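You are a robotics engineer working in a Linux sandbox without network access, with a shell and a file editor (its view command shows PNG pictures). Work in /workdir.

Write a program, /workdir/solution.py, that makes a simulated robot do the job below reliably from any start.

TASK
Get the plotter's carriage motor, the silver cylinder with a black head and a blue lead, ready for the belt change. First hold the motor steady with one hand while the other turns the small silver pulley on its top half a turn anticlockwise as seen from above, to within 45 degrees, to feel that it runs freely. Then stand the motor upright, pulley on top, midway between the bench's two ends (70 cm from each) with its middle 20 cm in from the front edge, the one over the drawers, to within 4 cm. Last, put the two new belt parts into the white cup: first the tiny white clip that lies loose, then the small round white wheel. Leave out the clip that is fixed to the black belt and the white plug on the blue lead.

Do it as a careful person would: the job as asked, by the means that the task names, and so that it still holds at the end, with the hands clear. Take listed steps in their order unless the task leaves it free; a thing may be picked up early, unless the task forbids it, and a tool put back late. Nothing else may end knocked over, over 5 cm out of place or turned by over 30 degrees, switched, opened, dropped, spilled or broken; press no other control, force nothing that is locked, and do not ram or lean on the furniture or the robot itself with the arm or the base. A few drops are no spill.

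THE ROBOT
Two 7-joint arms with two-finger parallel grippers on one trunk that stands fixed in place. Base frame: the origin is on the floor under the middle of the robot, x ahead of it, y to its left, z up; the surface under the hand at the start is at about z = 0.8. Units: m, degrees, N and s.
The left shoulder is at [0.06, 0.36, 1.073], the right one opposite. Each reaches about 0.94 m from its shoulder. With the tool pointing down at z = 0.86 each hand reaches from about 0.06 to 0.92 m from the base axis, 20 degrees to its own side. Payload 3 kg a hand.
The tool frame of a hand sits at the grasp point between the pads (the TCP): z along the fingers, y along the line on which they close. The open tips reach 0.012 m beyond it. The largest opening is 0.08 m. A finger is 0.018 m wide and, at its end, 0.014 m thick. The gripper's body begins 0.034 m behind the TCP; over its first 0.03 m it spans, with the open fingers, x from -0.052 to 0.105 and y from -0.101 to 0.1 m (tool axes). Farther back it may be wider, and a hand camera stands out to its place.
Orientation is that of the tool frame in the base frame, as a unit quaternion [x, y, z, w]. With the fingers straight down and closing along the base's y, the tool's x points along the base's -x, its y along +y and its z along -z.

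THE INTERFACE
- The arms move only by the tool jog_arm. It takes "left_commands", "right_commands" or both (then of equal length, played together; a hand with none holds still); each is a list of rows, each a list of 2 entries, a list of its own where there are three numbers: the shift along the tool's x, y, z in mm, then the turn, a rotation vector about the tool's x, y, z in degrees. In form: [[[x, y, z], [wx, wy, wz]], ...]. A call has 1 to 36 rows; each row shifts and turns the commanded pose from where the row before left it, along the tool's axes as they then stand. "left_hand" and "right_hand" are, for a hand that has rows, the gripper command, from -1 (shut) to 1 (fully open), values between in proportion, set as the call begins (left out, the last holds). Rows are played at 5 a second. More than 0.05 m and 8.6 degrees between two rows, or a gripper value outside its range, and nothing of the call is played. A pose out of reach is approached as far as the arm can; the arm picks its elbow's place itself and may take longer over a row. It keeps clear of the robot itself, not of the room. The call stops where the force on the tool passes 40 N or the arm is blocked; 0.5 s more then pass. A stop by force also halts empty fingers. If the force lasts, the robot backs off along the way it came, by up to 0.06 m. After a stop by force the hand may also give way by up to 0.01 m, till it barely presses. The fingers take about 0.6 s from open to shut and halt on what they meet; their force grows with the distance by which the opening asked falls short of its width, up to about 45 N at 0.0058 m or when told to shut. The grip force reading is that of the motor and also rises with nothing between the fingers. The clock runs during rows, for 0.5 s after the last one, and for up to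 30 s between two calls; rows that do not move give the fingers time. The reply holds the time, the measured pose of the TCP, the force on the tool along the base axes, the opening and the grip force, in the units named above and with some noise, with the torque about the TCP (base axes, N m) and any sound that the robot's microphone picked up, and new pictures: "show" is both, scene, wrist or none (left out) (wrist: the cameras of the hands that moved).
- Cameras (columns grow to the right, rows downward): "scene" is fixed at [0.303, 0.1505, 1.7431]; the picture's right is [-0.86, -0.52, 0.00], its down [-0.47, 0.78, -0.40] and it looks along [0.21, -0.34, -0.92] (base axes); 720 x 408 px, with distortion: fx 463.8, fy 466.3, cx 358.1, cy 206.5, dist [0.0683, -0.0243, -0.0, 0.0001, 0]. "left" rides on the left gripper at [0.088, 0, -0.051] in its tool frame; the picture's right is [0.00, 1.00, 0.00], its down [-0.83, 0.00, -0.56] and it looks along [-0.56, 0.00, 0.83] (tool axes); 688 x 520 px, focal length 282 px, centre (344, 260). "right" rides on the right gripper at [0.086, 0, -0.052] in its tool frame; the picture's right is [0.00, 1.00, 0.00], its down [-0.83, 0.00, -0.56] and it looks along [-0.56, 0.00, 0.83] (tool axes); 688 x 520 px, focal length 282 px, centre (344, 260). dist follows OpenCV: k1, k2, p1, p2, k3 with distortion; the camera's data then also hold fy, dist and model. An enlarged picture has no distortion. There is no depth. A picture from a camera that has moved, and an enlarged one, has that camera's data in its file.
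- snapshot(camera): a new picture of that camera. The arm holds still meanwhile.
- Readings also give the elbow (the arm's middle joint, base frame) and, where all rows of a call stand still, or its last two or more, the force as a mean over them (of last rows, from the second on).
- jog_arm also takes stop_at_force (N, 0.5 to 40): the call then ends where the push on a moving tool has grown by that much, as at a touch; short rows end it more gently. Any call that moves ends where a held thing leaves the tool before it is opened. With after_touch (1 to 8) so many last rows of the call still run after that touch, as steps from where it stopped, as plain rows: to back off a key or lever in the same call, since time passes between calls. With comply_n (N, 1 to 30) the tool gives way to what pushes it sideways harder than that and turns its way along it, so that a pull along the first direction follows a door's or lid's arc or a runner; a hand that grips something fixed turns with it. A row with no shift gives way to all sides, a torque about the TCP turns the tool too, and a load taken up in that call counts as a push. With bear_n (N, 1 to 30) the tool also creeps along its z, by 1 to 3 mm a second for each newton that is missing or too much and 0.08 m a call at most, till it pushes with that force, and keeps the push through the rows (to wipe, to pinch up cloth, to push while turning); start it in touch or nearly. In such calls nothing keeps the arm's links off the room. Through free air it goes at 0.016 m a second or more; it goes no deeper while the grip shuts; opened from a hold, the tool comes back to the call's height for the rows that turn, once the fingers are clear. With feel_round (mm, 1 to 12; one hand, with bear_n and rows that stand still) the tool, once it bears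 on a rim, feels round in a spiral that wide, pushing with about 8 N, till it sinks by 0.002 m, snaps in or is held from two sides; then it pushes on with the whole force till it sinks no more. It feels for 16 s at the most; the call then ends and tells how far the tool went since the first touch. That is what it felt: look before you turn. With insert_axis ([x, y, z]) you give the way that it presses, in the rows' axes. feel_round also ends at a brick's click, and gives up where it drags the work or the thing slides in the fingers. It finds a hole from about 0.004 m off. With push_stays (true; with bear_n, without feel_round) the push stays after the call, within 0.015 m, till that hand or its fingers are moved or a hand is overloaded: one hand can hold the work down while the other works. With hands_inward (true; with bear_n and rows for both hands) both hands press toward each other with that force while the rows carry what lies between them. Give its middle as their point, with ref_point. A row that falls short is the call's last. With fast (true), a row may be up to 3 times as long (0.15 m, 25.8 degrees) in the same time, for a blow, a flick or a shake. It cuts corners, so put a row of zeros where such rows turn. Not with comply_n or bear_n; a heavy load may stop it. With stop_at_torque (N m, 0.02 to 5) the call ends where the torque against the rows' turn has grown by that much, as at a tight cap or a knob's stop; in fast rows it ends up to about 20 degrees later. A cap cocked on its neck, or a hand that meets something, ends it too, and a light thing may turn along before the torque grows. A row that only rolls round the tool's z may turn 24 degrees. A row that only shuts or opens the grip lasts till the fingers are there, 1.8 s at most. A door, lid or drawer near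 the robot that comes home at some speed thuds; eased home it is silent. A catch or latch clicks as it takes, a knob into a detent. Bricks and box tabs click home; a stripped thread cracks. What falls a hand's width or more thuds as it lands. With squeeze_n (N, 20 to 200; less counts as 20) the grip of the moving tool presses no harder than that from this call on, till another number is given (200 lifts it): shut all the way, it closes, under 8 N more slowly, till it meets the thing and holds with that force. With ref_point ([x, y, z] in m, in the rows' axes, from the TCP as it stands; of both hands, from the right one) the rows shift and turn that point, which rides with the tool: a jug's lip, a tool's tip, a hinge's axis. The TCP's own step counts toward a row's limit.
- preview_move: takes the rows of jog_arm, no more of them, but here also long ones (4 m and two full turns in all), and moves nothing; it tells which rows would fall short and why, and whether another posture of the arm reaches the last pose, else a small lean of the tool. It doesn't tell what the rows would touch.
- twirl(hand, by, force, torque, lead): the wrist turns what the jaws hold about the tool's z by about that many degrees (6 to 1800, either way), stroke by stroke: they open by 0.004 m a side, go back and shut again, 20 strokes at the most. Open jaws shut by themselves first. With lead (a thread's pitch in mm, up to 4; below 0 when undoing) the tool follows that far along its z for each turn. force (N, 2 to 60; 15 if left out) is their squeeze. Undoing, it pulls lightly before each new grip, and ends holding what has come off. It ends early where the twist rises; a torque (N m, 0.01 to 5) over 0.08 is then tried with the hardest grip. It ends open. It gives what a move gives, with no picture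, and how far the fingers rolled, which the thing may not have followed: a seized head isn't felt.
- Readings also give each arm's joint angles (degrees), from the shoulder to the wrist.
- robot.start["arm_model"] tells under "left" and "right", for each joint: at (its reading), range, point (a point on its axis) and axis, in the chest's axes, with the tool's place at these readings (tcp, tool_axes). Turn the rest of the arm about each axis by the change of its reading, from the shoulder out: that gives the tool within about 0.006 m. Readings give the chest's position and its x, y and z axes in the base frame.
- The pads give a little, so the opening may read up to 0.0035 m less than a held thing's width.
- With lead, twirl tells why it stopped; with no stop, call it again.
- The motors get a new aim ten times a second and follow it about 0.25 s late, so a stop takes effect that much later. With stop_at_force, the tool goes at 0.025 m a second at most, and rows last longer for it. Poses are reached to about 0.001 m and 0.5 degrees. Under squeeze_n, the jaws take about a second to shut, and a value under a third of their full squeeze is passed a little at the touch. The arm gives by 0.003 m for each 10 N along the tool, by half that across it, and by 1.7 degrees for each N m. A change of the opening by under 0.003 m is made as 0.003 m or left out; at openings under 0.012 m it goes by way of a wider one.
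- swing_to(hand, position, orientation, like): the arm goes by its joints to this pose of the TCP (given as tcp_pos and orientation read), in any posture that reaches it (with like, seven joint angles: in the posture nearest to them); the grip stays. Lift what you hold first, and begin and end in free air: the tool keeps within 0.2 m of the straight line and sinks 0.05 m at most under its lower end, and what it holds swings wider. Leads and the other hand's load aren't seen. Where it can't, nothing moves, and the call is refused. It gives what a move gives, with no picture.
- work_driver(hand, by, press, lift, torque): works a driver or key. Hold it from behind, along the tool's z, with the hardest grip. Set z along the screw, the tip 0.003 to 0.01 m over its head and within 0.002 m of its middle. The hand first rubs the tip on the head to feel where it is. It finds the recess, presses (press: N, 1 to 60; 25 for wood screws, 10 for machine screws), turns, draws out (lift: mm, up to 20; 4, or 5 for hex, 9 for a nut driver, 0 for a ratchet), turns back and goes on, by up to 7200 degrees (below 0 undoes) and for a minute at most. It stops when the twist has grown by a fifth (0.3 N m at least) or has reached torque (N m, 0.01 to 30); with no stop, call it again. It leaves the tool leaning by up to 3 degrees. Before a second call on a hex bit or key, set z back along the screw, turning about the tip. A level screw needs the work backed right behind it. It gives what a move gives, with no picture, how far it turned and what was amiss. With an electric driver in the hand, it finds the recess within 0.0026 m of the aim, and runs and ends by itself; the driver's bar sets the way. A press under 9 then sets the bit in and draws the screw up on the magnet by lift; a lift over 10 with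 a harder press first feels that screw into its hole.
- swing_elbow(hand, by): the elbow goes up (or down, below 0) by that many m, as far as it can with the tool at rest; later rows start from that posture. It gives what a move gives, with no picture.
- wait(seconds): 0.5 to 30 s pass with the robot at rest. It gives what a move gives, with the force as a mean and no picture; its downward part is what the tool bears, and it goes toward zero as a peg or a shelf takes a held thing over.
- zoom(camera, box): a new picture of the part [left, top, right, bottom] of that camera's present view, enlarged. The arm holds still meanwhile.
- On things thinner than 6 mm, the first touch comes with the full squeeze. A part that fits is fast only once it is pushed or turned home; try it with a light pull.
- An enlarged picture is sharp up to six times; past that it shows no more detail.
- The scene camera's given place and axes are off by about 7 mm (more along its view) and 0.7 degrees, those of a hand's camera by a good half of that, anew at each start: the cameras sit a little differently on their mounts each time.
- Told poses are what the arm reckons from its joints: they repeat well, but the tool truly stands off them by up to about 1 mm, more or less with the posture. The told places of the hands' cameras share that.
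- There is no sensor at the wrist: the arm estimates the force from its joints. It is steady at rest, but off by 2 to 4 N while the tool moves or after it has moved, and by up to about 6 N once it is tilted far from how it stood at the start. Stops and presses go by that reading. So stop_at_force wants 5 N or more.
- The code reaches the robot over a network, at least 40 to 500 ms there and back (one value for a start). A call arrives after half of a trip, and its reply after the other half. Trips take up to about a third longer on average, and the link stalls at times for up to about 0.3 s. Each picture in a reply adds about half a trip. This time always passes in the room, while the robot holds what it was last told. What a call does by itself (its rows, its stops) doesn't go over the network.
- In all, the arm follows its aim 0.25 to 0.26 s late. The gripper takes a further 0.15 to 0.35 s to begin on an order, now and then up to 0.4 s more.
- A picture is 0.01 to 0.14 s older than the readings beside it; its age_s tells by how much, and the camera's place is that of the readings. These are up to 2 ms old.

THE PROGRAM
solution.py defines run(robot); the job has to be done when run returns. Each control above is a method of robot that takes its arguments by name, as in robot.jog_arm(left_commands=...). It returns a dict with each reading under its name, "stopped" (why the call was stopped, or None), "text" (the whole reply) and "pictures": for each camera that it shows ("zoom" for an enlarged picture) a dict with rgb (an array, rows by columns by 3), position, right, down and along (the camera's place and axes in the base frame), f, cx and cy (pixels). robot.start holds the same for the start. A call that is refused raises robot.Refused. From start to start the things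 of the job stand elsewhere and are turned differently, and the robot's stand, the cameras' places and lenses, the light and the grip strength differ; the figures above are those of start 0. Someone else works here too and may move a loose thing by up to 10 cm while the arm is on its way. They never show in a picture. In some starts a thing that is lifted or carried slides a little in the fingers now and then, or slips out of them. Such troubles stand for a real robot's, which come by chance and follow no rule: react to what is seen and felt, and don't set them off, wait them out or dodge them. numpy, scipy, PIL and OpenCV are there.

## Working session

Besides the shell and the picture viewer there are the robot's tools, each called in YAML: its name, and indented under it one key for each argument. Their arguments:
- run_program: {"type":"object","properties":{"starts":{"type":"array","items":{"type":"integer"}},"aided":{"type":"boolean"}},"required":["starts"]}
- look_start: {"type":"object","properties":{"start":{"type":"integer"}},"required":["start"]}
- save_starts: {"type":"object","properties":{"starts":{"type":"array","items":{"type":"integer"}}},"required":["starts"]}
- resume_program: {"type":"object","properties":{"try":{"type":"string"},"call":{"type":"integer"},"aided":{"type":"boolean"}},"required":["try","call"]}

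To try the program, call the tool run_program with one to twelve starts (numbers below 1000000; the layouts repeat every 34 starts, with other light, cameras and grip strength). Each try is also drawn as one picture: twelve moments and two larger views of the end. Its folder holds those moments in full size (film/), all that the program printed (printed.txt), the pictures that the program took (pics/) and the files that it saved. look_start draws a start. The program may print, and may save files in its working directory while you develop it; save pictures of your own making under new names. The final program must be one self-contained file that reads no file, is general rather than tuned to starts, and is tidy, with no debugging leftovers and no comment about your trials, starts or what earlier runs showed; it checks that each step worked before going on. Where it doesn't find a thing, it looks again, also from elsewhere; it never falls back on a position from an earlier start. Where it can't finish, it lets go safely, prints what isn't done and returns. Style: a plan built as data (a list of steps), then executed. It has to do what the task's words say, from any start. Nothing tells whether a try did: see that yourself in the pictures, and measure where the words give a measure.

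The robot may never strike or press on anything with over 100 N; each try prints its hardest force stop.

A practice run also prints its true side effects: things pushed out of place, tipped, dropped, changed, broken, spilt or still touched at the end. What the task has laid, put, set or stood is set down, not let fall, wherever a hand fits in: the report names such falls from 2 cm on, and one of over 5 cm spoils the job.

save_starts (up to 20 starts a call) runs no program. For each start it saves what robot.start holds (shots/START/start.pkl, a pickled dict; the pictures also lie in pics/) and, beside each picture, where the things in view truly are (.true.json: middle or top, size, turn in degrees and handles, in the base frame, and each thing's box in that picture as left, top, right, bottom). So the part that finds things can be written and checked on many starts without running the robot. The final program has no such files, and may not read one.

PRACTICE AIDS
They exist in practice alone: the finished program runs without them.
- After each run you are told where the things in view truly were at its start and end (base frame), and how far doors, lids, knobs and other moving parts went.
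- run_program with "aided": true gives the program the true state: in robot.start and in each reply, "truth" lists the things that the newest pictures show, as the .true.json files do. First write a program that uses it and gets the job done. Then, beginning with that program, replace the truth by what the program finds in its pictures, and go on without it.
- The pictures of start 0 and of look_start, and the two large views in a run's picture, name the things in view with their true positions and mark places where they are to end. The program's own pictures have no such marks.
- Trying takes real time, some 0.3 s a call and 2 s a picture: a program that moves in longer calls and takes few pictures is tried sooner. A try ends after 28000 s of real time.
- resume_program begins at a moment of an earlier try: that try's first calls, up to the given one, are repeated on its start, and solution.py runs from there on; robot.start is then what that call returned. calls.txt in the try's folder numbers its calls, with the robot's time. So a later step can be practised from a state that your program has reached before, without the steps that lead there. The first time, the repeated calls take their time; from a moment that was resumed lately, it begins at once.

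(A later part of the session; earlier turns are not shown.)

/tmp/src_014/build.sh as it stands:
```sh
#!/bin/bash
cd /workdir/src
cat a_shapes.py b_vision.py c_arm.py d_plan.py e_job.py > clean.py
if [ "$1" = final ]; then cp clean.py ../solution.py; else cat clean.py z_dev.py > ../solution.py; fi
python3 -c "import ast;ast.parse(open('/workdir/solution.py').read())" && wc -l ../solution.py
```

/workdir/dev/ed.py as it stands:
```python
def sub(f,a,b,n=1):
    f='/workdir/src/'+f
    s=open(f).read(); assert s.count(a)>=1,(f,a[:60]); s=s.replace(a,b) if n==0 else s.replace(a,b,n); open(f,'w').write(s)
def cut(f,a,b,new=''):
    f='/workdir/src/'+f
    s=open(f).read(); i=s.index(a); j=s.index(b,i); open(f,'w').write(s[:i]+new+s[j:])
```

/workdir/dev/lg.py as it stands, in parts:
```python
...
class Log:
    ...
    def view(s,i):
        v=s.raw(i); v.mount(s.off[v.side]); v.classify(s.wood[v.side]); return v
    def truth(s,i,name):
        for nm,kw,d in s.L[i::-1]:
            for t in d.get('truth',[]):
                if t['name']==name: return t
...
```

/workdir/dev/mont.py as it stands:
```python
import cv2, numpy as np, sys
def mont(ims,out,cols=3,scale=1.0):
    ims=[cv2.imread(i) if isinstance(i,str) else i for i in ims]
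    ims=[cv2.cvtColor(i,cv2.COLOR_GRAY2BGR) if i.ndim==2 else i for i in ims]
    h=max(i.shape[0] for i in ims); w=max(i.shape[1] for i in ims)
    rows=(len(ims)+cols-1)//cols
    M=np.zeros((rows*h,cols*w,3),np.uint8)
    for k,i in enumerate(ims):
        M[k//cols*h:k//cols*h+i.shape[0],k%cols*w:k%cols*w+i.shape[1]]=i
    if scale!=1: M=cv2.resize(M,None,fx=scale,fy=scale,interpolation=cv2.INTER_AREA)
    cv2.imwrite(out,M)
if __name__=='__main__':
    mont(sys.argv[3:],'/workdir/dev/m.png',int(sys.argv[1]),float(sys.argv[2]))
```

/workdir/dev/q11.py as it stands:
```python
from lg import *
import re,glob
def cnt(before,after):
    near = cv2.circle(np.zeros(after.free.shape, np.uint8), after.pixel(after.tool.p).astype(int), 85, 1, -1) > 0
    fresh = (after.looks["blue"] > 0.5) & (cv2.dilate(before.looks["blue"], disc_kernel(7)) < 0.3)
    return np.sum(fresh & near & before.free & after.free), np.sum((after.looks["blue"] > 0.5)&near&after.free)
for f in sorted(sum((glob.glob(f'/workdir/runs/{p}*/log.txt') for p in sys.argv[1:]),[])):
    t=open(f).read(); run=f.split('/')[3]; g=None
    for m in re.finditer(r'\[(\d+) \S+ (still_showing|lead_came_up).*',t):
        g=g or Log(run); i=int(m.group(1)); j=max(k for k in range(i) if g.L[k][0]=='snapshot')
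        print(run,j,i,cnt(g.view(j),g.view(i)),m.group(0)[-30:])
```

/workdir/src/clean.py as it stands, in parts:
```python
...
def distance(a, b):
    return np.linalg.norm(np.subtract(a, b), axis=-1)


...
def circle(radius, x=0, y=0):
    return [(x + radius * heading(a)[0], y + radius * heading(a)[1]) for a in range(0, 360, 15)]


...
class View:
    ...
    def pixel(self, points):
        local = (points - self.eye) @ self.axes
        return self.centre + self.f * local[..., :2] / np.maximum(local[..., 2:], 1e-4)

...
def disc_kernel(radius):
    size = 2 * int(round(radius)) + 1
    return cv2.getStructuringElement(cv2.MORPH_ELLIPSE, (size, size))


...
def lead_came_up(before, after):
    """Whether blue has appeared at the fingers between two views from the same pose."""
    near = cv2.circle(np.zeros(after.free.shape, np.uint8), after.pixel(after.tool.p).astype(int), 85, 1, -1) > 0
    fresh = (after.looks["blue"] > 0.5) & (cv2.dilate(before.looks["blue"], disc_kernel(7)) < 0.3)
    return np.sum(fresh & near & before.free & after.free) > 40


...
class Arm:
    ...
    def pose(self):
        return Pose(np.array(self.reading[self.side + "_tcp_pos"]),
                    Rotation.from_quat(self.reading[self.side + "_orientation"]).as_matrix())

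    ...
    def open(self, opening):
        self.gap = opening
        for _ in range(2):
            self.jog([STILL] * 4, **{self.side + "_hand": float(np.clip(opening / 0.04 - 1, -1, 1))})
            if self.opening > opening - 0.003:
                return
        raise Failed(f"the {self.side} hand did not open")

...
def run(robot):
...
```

```bash
cd /workdir/dev; python3 q11.py 016; cd ../runs; for r in 1049 1083 1117; do echo "=== $r"; grep -v "find _\|] open\|locate _\|camera_off\|preview\|carry_to\|] carry\|] creep" 016_start$r/log.txt | cut -c1-150 | head -40; done
```

```text
016_start1025 45 49 (np.int64(30), np.int64(50)) 8s] lead_came_up _ _ -> False 
016_start1044 48 52 (np.int64(0), np.int64(95)) 5s] lead_came_up _ _ -> False 
016_start1047 48 52 (np.int64(0), np.int64(185)) 0s] lead_came_up _ _ -> False 
016_start1049 48 52 (np.int64(280), np.int64(435)) 78s] lead_came_up _ _ -> True 
016_start1049 74 78 (np.int64(0), np.int64(0)) 2s] lead_came_up _ _ -> False 
016_start1083 45 49 (np.int64(409), np.int64(490)) 66s] lead_came_up _ _ -> True 
016_start1083 71 75 (np.int64(305), np.int64(305)) 17s] lead_came_up _ _ -> True 
016_start1083 95 99 (np.int64(130), np.int64(135)) 60s] lead_came_up _ _ -> True 
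016_start1117 45 49 (np.int64(139), np.int64(139)) 76s] lead_came_up _ _ -> True 
016_start1117 69 73 (np.int64(299), np.int64(448)) 25s] lead_came_up _ _ -> True 
016_start1117 95 99 (np.int64(0), np.int64(2)) 6s] lead_came_up _ _ -> False 
=== 1049
[25 32s] survey _ -> None bench [ 0.2939 -0.0273] blobs [ 0.57  -0.286]x5 [0.441 0.071]x6 [0.49  0.068]x6 [ 0.797 -0.263]x2 [ 0.496 -0.575]x2 [ 0.765 
[29 42s] locate_cup _ -> None area 0 at None
[36 52s] locate_cup _ -> None area 0 at None
[43 59s] as_part ([0.4898 0.0692],18.4349,[0.0238 0.0236],0.8072,0.0626,12.8519,0.0000,1) wheel -> T(0.4898,0.0692,18,s0.89) 
[43 59s] locate_part _ wheel -> (T(0.4898,0.0692,18,s0.89),<156>) 
[50 76s]    TRUTH spare idler pulley [0.491, 0.07, 0.807] -88.0 0 moved 2
[50 76s] shut right 25 -> 0.0148 at P(0.489,0.070,0.819,f-27,p0) w 0.0148 F [-2.4, 0.1, 1.5]
[51 78s]    TRUTH spare idler pulley [0.49, 0.071, 0.867] -88.0 0 moved 60
[51 78s]    TRUTH motor lead plug [0.446, 0.073, 0.846] 81.0 62 moved 40
[52 78s]    TRUTH motor lead plug [0.447, 0.072, 0.844] 82.0 58 moved 2
[52 78s] lead_came_up _ _ -> True 
[53 86s]    TRUTH spare idler pulley [0.49, 0.071, 0.807] -88.0 0 moved 60
[53 86s]    TRUTH motor lead plug [0.439, 0.073, 0.806] 86.0 90 moved 39
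[53 86s] STOP stopped in row 31 (right hand): the force on the tool changed by as much as was asked; the commanded pose now 
[56 93s]    TRUTH motor lead plug [0.435, 0.065, 0.806] 64.0 90 moved 9
[57 96s] set_down _ right [0.489  0.0699 0.8185] (P(0.511,0.059,0.819,f-27,p0),P(0.493,0.023,0.819,f-27,p0)) -> None 
[57 96s] shed_lead _ right -> None 
[57 96s] pick RAISED Failed("the motor's lead came up with the wheel")
[61 104s] let_go _ -> None 
[65 107s] locate_cup _ -> None area 0 at None
[69 111s] as_part ([0.4899 0.0725],45.0000,[0.0236 0.0235],0.7940,0.0231,4.5665,0.0000,1) wheel -> T(0.4899,0.0725,45,s0.96) 
[69 111s] as_part ([0.4898 0.0724],90.0000,[0.0236 0.0236],0.7948,0.0249,4.8096,0.0000,1) wheel -> T(0.4898,0.0724,90,s0.95) 
[69 111s] locate_part _ wheel -> (T(0.4899,0.0725,45,s0.96),<198>) 
[76 130s]    TRUTH motor lead plug [0.427, 0.066, 0.806] 84.0 90 moved 8
[76 130s] shut right 25 -> 0.0146 at P(0.491,0.073,0.821,f60,p-12) w 0.0146 F [-2.7, -1.0, 1.5]
[77 132s]    TRUTH spare idler pulley [0.496, 0.084, 0.866] -88.0 0 moved 61
[78 132s] lead_came_up _ _ -> False 
[78 132s] pick _ wheel T(0.4899,0.0725,45,s0.96) <198> -> right 
[80 141s]    TRUTH spare idler pulley [0.608, -0.195, 0.881] -105.0 27 moved 301
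[82 145s]    TRUTH spare idler pulley [0.617, -0.19, 0.823] -105.0 27 moved 59
[83 147s]    TRUTH spare idler pulley [0.613, -0.194, 0.811] -107.0 0 moved 13
[90 156s] locate_cup _ -> None area 640 at [ 0.001 -0.   ]
=== 1083
[25 28s] survey _ -> None bench [ 0.292 -0.032] blobs [ 0.573 -0.29 ]x5 [0.441 0.07 ]x6 [0.581 0.385]x2 [0.491 0.064]x6 [ 0.499 -0.581]x3 [ 0.799 -0.2
[29 36s] locate_cup _ -> None area 0 at None
[36 46s] locate_cup _ -> None area 0 at None
[40 49s] as_part ([0.4903 0.0666],40.3645,[0.0235 0.0234],0.8089,0.0683,12.6417,0.0000,1) wheel -> T(0.4903,0.0666,40,s0.90) 
[40 49s] locate_part _ wheel -> (T(0.4903,0.0666,40,s0.90),<136>) 
[47 65s] shut right 25 -> 0.0150 at P(0.489,0.067,0.819,f-34,p-0) w 0.0150 F [1.2, 1.2, 2.3]
[48 66s]    TRUTH spare idler pulley [0.489, 0.066, 0.867] -91.0 0 moved 60
[48 66s]    TRUTH motor lead plug [0.444, 0.071, 0.847] 82.0 63 moved 41
[49 66s]    TRUTH motor lead plug [0.445, 0.071, 0.845] 82.0 60 moved 2
[49 66s] lead_came_up _ _ -> True 
[50 74s]    TRUTH spare idler pulley [0.489, 0.066, 0.807] -91.0 0 moved 61
[50 74s]    TRUTH motor lead plug [0.439, 0.072, 0.806] 85.0 90 moved 39
[52 77s]    TRUTH motor lead plug [0.441, 0.071, 0.806] 83.0 90 moved 2
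[53 80s]    TRUTH motor lead plug [0.432, 0.062, 0.806] 62.0 90 moved 13
[54 82s]    TRUTH motor lead plug [0.432, 0.059, 0.806] 80.0 90 moved 3
[54 82s] set_down _ right [0.4892 0.0668 0.8189] (P(0.510,0.053,0.819,f-34,p-0),P(0.487,0.020,0.819,f-34,p-0)) -> None 
[54 82s] shed_lead _ right -> None 
[54 82s] pick RAISED Failed("the motor's lead came up with the wheel")
[58 90s] let_go _ -> None 
[62 92s] locate_cup _ -> None area 0 at None
[66 96s] as_part ([0.4889 0.065 ],90.0000,[0.0234 0.0234],0.7951,0.0526,3.8679,0.0000,1) wheel -> T(0.4889,0.0650,90,s0.92) 
[66 96s] as_part ([0.4889 0.0649],90.0000,[0.0236 0.0234],0.7918,0.0537,4.0256,0.0000,1) wheel -> T(0.4889,0.0649,90,s0.93) 
[66 96s] locate_part _ wheel -> (T(0.4889,0.0649,90,s0.93),<178>) 
[72 112s]    TRUTH motor lead plug [0.432, 0.058, 0.81] 82.0 111 moved 4
[73 115s]    TRUTH motor lead plug [0.443, 0.06, 0.809] 88.0 110 moved 11
[73 115s] shut right 25 -> 0.0150 at P(0.490,0.065,0.818,f-240,p0) w 0.0150 F [0.5, -1.0, 2.4]
[74 117s]    TRUTH spare idler pulley [0.487, 0.066, 0.862] -93.0 8 moved 55
[74 117s]    TRUTH motor lead plug [0.44, 0.058, 0.845] 92.0 78 moved 36
[75 117s]    TRUTH motor lead plug [0.442, 0.056, 0.84] 88.0 70 moved 6
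[75 117s] lead_came_up _ _ -> True 
[76 124s]    TRUTH spare idler pulley [0.486, 0.066, 0.808] -93.0 8 moved 54
[76 124s]    TRUTH motor lead plug [0.433, 0.05, 0.807] 94.0 101 moved 35
[76 124s] STOP stopped in row 29 (right hand): the force on the tool changed by as much as was asked; the commanded pose now 
[77 126s]    TRUTH motor lead plug [0.43, 0.049, 0.807] 92.0 100 moved 3
[78 128s] set_down _ right [0.4898 0.0645 0.818 ] () -> None 
[78 128s] shed_lead _ right -> None 
[78 128s] pick RAISED Failed("the motor's lead came up with the wheel")
[82 135s] let_go _ -> None 
[86 137s] locate_cup _ -> None area 0 at None
[90 140s] as_part ([0.4889 0.0653],90.0000,[0.0234 0.0231],0.8018,0.1193,15.5690,0.0000,1) wheel -> T(0.4889,0.0653,90,s0.83) 
=== 1117
[25 29s] survey _ -> None bench [ 0.2921 -0.0287] blobs [ 0.573 -0.287]x4 [0.438 0.074]x6 [0.493 0.066]x5 [ 0.499 -0.58 ]x3 [ 0.799 -0.262]x2 [ 0.583 
[29 37s] locate_cup _ -> None area 0 at None
[36 48s] locate_cup _ -> None area 0 at None
[40 52s] as_part ([0.4906 0.0667],26.5651,[0.0236 0.0235],0.8108,0.0653,13.4348,0.0000,1) wheel -> T(0.4906,0.0667,27,s0.90) 
[40 52s] locate_part _ wheel -> (T(0.4906,0.0667,27,s0.90),<127>) 
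[47 74s]    TRUTH motor lead plug [0.444, 0.078, 0.806] 83.0 90 moved 9
[47 74s] shut right 25 -> 0.0148 at P(0.492,0.068,0.819,f-244,p0) w 0.0148 F [-0.2, 0.2, -1.3]
[48 76s]    TRUTH spare idler pulley [0.49, 0.066, 0.867] -92.0 1 moved 60
[48 76s]    TRUTH motor lead plug [0.452, 0.081, 0.843] 72.0 56 moved 38
[49 76s] lead_came_up _ _ -> True 
[50 84s]    TRUTH spare idler pulley [0.492, 0.068, 0.807] -92.0 0 moved 60
[50 84s]    TRUTH motor lead plug [0.441, 0.089, 0.806] 73.0 90 moved 39
[50 84s] STOP stopped in row 31 (right hand): the force on the tool changed by as much as was asked; the commanded pose now 
[52 88s] set_down _ right [0.4919 0.0677 0.8187] () -> None 
[52 88s] shed_lead _ right -> None 
[52 88s] pick RAISED Failed("the motor's lead came up with the wheel")
[56 96s] let_go _ -> None 
[60 98s] locate_cup _ -> None area 0 at None
[64 103s] as_part ([0.4943 0.0696],21.8014,[0.0236 0.0236],0.8033,0.0761,18.4412,0.0000,1) wheel -> T(0.4943,0.0696,22,s0.89) 
[64 103s] locate_part _ wheel -> (T(0.4943,0.0696,22,s0.89),<142>) 
[71 124s] shut right 25 -> 0.0149 at P(0.493,0.068,0.818,f-23,p0) w 0.0149 F [0.5, 1.0, -0.2]
[72 125s]    TRUTH spare idler pulley [0.492, 0.069, 0.867] -92.0 0 moved 60
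[72 125s]    TRUTH motor lead plug [0.454, 0.08, 0.832] 72.0 45 moved 30
[73 125s] lead_came_up _ _ -> True 
[74 132s]    TRUTH spare idler pulley [0.491, 0.067, 0.807] -92.0 0 moved 60
[74 132s]    TRUTH motor lead plug [0.445, 0.082, 0.806] 81.0 87 moved 28
[77 139s]    TRUTH motor lead plug [0.433, 0.053, 0.807] 80.0 88 moved 31
[78 142s]    TRUTH motor lead plug [0.437, 0.05, 0.806] 88.0 87 moved 5
[78 142s] set_down _ right [0.4932 0.0677 0.818 ] (P(0.470,0.077,0.818,f-23,p0),P(0.455,0.041,0.818,f-23,p0)) -> None 
[78 142s] shed_lead _ right -> None 
[78 142s] pick RAISED Failed("the motor's lead came up with the wheel")
[82 149s] let_go _ -> None 
[86 152s] locate_cup _ -> None area 0 at None
[90 156s] as_part ([0.4919 0.0659],90.0000,[0.0234 0.0234],0.7971,0.0000,0.0000,0.0000,1) wheel -> T(0.4919,0.0659,90,s0.97) 
[90 156s] as_part ([0.4919 0.0659],90.0000,[0.0234 0.0234],0.8048,0.0000,0.0000,0.0000,1) wheel -> T(0.4919,0.0659,90,s0.96) 
[90 156s] locate_part _ wheel -> (T(0.4919,0.0659,90,s0.97),<176>) 
[97 174s] shut right 25 -> 0.0149 at P(0.492,0.068,0.818,f75,p0) w 0.0149 F [1.0, -0.3, -0.1]
[98 176s]    TRUTH spare idler pulley [0.49, 0.067, 0.867] -92.0 0 moved 60
[99 176s] lead_came_up _ _ -> False 
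[99 176s] pick _ wheel T(0.4919,0.0659,90,s0.97) <176> -> right 
```

```bash
cd /workdir/dev; grep -v "find _\|] open\|locate _\|camera_off\|preview\|carry_to\|] carry\|] creep" ../runs/016_start1083/log.txt | cut -c1-150 | tail -n +41 | head -30; python3 lg.py 4 0.6 rgb 016_start1083:40,49,66,71,75,90,99,118 016_start1025:40,45,49 016_start1117:49
```

```text
[90 140s] as_part ([0.4847 0.0499],167.4712,[0.021  0.0079],0.8393,0.3059,17.3351,4.6496,1) wheel -> None 
[90 140s] as_part ([0.4889 0.0653],90.0000,[0.0234 0.0231],0.8042,0.1208,15.8091,0.0000,1) wheel -> T(0.4889,0.0653,90,s0.82) 
[90 140s] locate_part _ wheel -> (T(0.4889,0.0653,90,s0.83),<186>) 
[96 155s]    TRUTH motor lead plug [0.43, 0.049, 0.808] 95.0 102 moved 2
[97 159s]    TRUTH motor lead plug [0.429, 0.052, 0.808] 102.0 103 moved 3
[97 159s] shut right 25 -> 0.0150 at P(0.487,0.065,0.819,f0,p-0) w 0.0150 F [-0.4, -0.5, 2.8]
[98 160s]    TRUTH spare idler pulley [0.486, 0.066, 0.868] -95.0 2 moved 61
[98 160s]    TRUTH motor lead plug [0.442, 0.055, 0.834] 99.0 54 moved 29
[99 160s] lead_came_up _ _ -> True 
[100 168s]    TRUTH spare idler pulley [0.486, 0.067, 0.807] -95.0 2 moved 61
[100 168s]    TRUTH motor lead plug [0.43, 0.053, 0.808] 102.0 102 moved 29
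[100 168s] STOP stopped in row 31 (right hand): the force on the tool changed by as much as was asked; the commanded pose now 
[101 170s]    TRUTH spare idler pulley [0.487, 0.069, 0.807] -91.0 0 moved 2
[101 170s]    TRUTH motor lead plug [0.431, 0.054, 0.806] 97.0 90 moved 2
[103 174s]    TRUTH motor lead plug [0.432, 0.05, 0.806] 82.0 90 moved 4
[104 177s]    TRUTH motor lead plug [0.434, 0.05, 0.806] 85.0 90 moved 2
[104 177s] set_down _ right [0.4871 0.0653 0.8194] (P(0.512,0.065,0.819,f0,p-0),P(0.512,0.025,0.819,f0,p-0)) -> None 
[104 177s] shed_lead _ right -> None 
[104 177s] pick RAISED Failed("the motor's lead came up with the wheel")
[108 183s] let_go _ -> None 
[112 186s] locate_cup _ -> None area 0 at None
[116 189s] as_part ([0.4869 0.0676],90.0000,[0.0234 0.0231],0.7983,0.0000,0.0000,0.0000,1) wheel -> T(0.4869,0.0676,90,s0.95) 
[116 189s] as_part ([0.4869 0.0676],90.0000,[0.0234 0.0231],0.8044,0.0000,0.0000,0.0000,1) wheel -> T(0.4869,0.0676,90,s0.94) 
[116 189s] locate_part _ wheel -> (T(0.4869,0.0676,90,s0.95),<185>) 
[123 208s] shut right 25 -> 0.0150 at P(0.489,0.068,0.817,f60,p-12) w 0.0150 F [0.4, 0.4, 3.2]
[123 208s] pick _ wheel T(0.4869,0.0676,90,s0.95) <185> -> right 
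[125 217s]    TRUTH spare idler pulley [0.608, -0.199, 0.874] -90.0 4 moved 300
[127 220s]    TRUTH spare idler pulley [0.606, -0.208, 0.83] -90.0 4 moved 45
[128 222s]    TRUTH rinsing cup [0.612, -0.196, 0.828] 130.0 0 moved 2
[128 222s]    TRUTH spare idler pulley [0.606, -0.207, 0.811] -90.0 0 moved 19Traceback (most recent call last):
  File "/workdir/dev/lg.py", line 33, in <module>
    v=g.view(i)
  File "/workdir/dev/lg.py", line 21, in view
    v=s.raw(i); v.mount(s.off[v.side]); v.classify(s.wood[v.side]); return v
  File "/workdir/dev/lg.py", line 17, in raw
    nm,kw,d=s.L[i]; h=kw['camera']; p=dict(d['pictures'].get('zoom') or d['pictures'][h]); p['rgb']=cv2.imdecode(p['rgb'],1)
                      ~~^^^^^^^^^^
KeyError: 'camera'
```

View /workdir/dev/m.png

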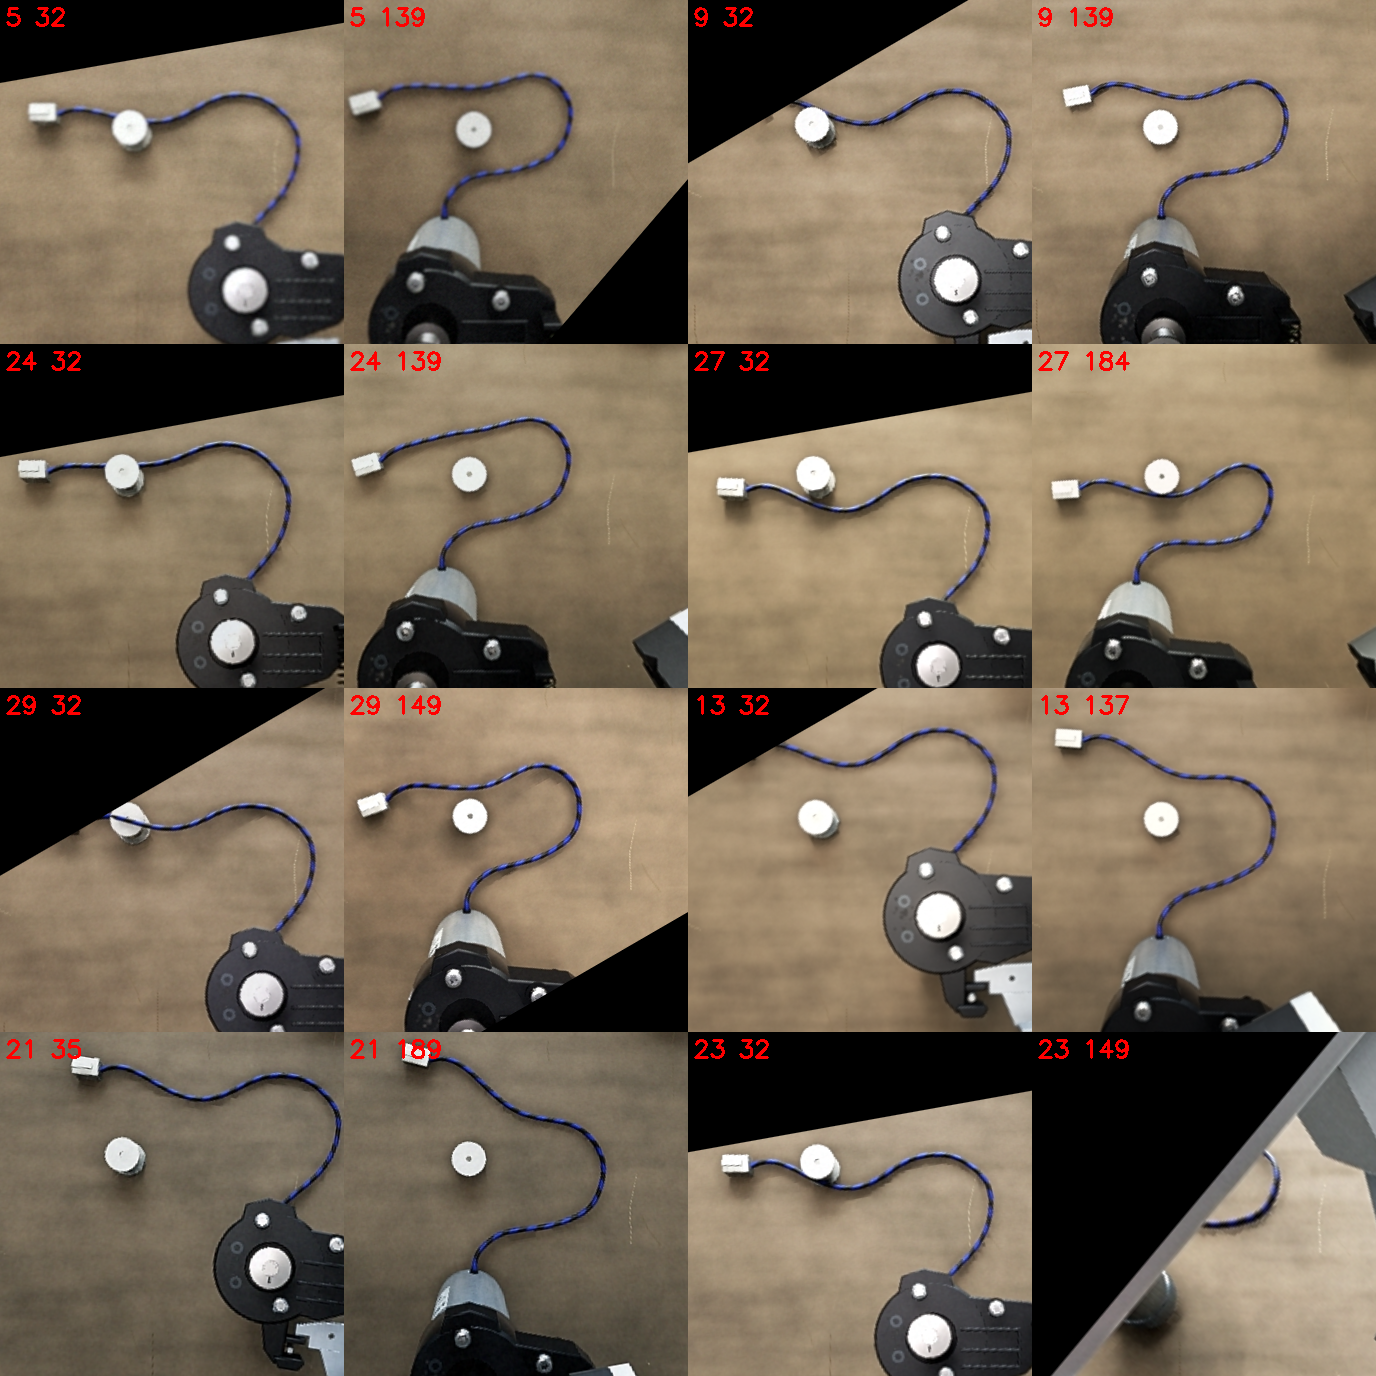

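```bash
cd /workdir/dev; python3 lg.py 4 0.6 rgb 016_start1083:40,49,66,71,75,90,99,116 016_start1025:45,49 016_start1117:45,49
```

```text
(no output)
```

View /workdir/dev/m.png

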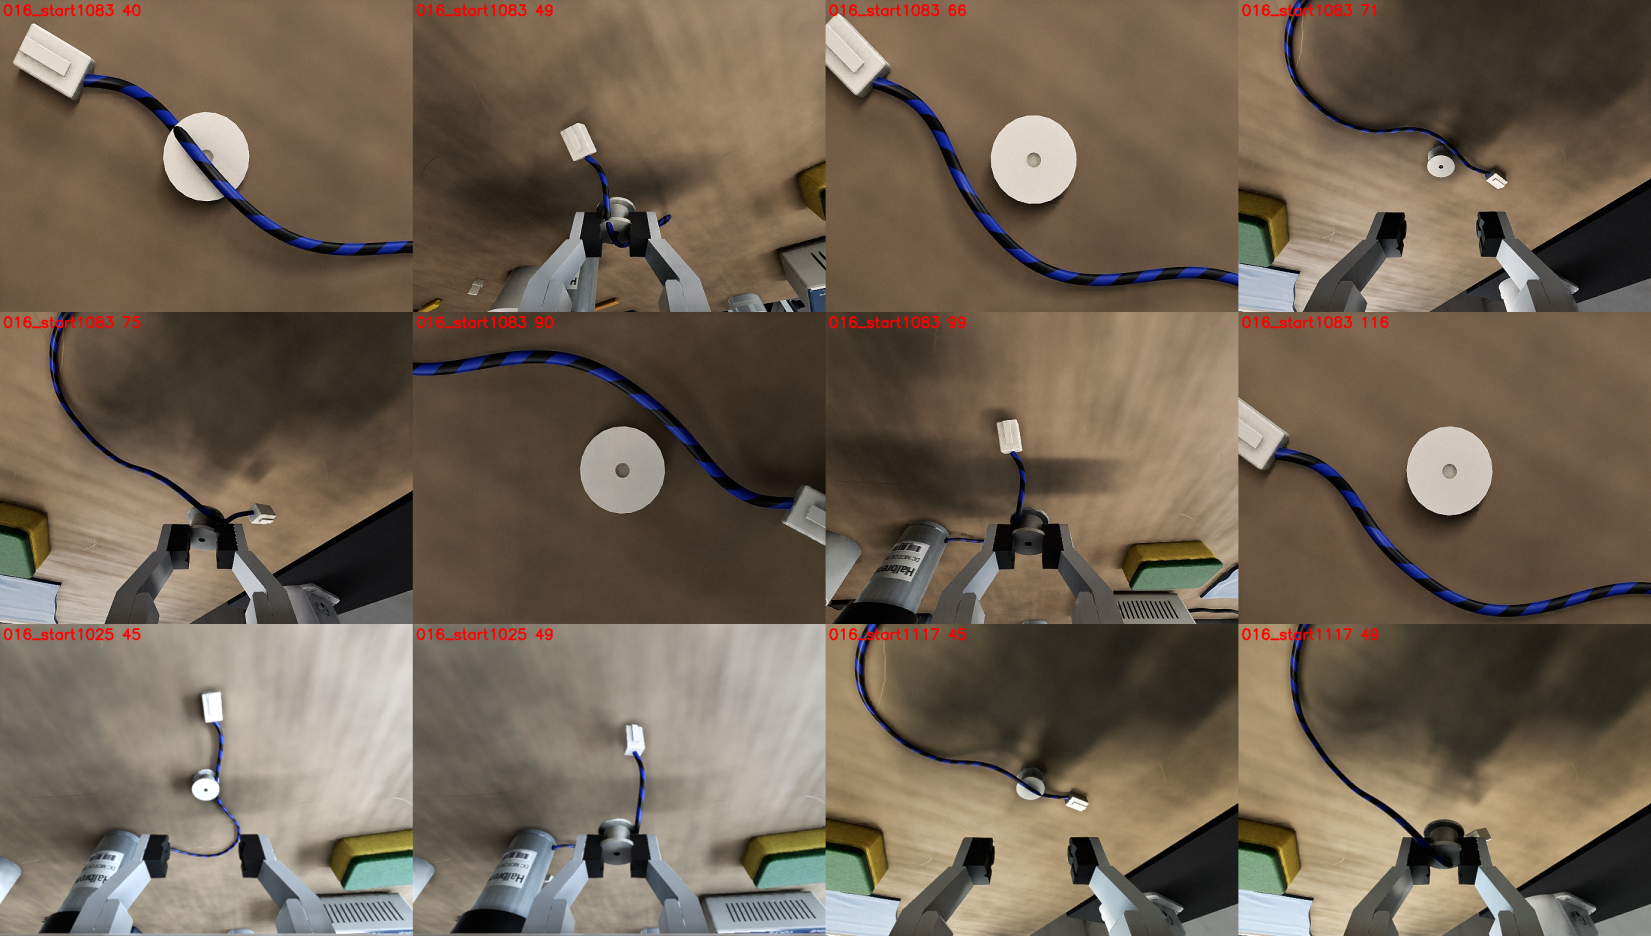

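```bash
cd /workdir/dev; grep "TRUTH\|came_up" ../runs/016_start1025/log.txt | cut -c1-120; cat > q11.py <<'E'
from lg import *
import re,glob
def cnt(before,after,r,R):
    near = cv2.circle(np.zeros(after.free.shape, np.uint8), after.pixel(after.tool.p).astype(int), R, 1, -1) > 0
    ok=near & before.free & after.free
    fresh = (after.looks["blue"] > 0.5) & (cv2.dilate(before.looks["blue"], disc_kernel(r)) < 0.2)
    gone = (before.looks["blue"] > 0.5) & (cv2.dilate(after.looks["blue"], disc_kernel(r)) < 0.2)
    return '%4d %4d (%4d %4d)'%(np.sum(fresh & ok), np.sum(gone&ok), np.sum((after.looks["blue"] > 0.5)&ok), np.sum((before.looks["blue"] > 0.5)&ok))
for f in sorted(sum((glob.glob(f'/workdir/runs/{p}*/log.txt') for p in sys.argv[1:]),[])):
    t=open(f).read(); run=f.split('/')[3]; g=None
    for m in re.finditer(r'\[(\d+) \S+ (lead_came_up).*',t):
        g=g or Log(run); i=int(m.group(1)); j=max(k for k in range(i) if g.L[k][0]=='snapshot')
        a,b=g.view(j),g.view(i)
        print(run[2:],i,'%.1f'%(1000*distance(a.tool.p,b.tool.p)),'plug z',g.truth(i,'motor lead plug')['centre'][2],'|',' | '.join(cnt(a,b,r,R) for r,R in((3,85),(3,170),(5,170))),m.group(0)[-6:])
E
python3 q11.py 016
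```

```text
[48 68s]    TRUTH spare idler pulley [0.555, 0.055, 0.868] 30.0 0 moved 61
[48 68s]    TRUTH motor lead plug [0.512, 0.072, 0.82] 73.0 32 moved 25
[49 68s] lead_came_up _ _ -> False 
[50 68s]    TRUTH motor lead plug [0.51, 0.073, 0.807] 88.0 84 moved 12
[51 77s]    TRUTH spare idler pulley [0.656, -0.258, 0.881] -2.0 15 moved 329
[53 80s]    TRUTH spare idler pulley [0.668, -0.266, 0.823] -2.0 15 moved 60
[54 82s]    TRUTH spare idler pulley [0.675, -0.271, 0.811] 1.0 0 moved 15
6_start1025 49 1.3 plug z 0.819 |   47   89 (  47   89) |  381  354 ( 453  406) |  352  339 ( 453  406) False 
6_start1044 52 0.7 plug z 0.821 |    6   67 (  95  126) |  454  289 ( 649  440) |  415  282 ( 649  440) False 
6_start1047 52 0.4 plug z 0.806 |    0   52 ( 185  229) |    0   52 ( 586  633) |    0   52 ( 586  633) False 
6_start1049 52 1.2 plug z 0.844 |  322  307 ( 435  363) |  627  633 ( 740  689) |  599  631 ( 740  689)  True 
6_start1049 78 1.3 plug z 0.806 |    0    0 (   0    0) |  371  477 ( 872  945) |  185  285 ( 872  945) False 
6_start1083 49 0.6 plug z 0.845 |  458   68 ( 490  103) |  827  720 ( 859  755) |  801  696 ( 859  755)  True 
6_start1083 75 1.0 plug z 0.84 |  305    0 ( 305    0) |  884  350 ( 884  350) |  884  350 ( 884  350)  True 
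6_start1083 99 1.6 plug z 0.834 |  130  304 ( 135  325) |  570  699 ( 688  791) |  536  685 ( 688  791)  True 
6_start1117 49 0.6 plug z 0.842 |  139    0 ( 139    0) |  579  383 ( 579  383) |  579  383 ( 579  383)  True 
6_start1117 73 1.5 plug z 0.832 |  365   43 ( 448   79) |  748  529 (1063  745) |  638  455 (1063  745)  True 
6_start1117 99 1.7 plug z 0.806 |    0    0 (   2    0) |    8   95 ( 356  614) |    0   12 ( 356  614) False 
```

```bash
cd /workdir/dev; cat > /tmp/e.py <<'E'
from ed import *
sub('b_vision.py','astype(int), 85, 1, -1) > 0','astype(int), 170, 1, -1) > 0')
sub('b_vision.py','disc_kernel(7)) < 0.3)','disc_kernel(5)) < 0.2)')
sub('b_vision.py','after.free) > 40','after.free) > 250')
sub('b_vision.py','Whether blue has appeared at the fingers between two views from the same pose.','Whether blue shows in new places near the fingers, in the second of two views from the same pose.')
E
PYTHONPATH=. python3 /tmp/e.py; ../src/build.sh; awk 'length>120' ../src/clean.py
```

```text
1524 ../solution.py
```

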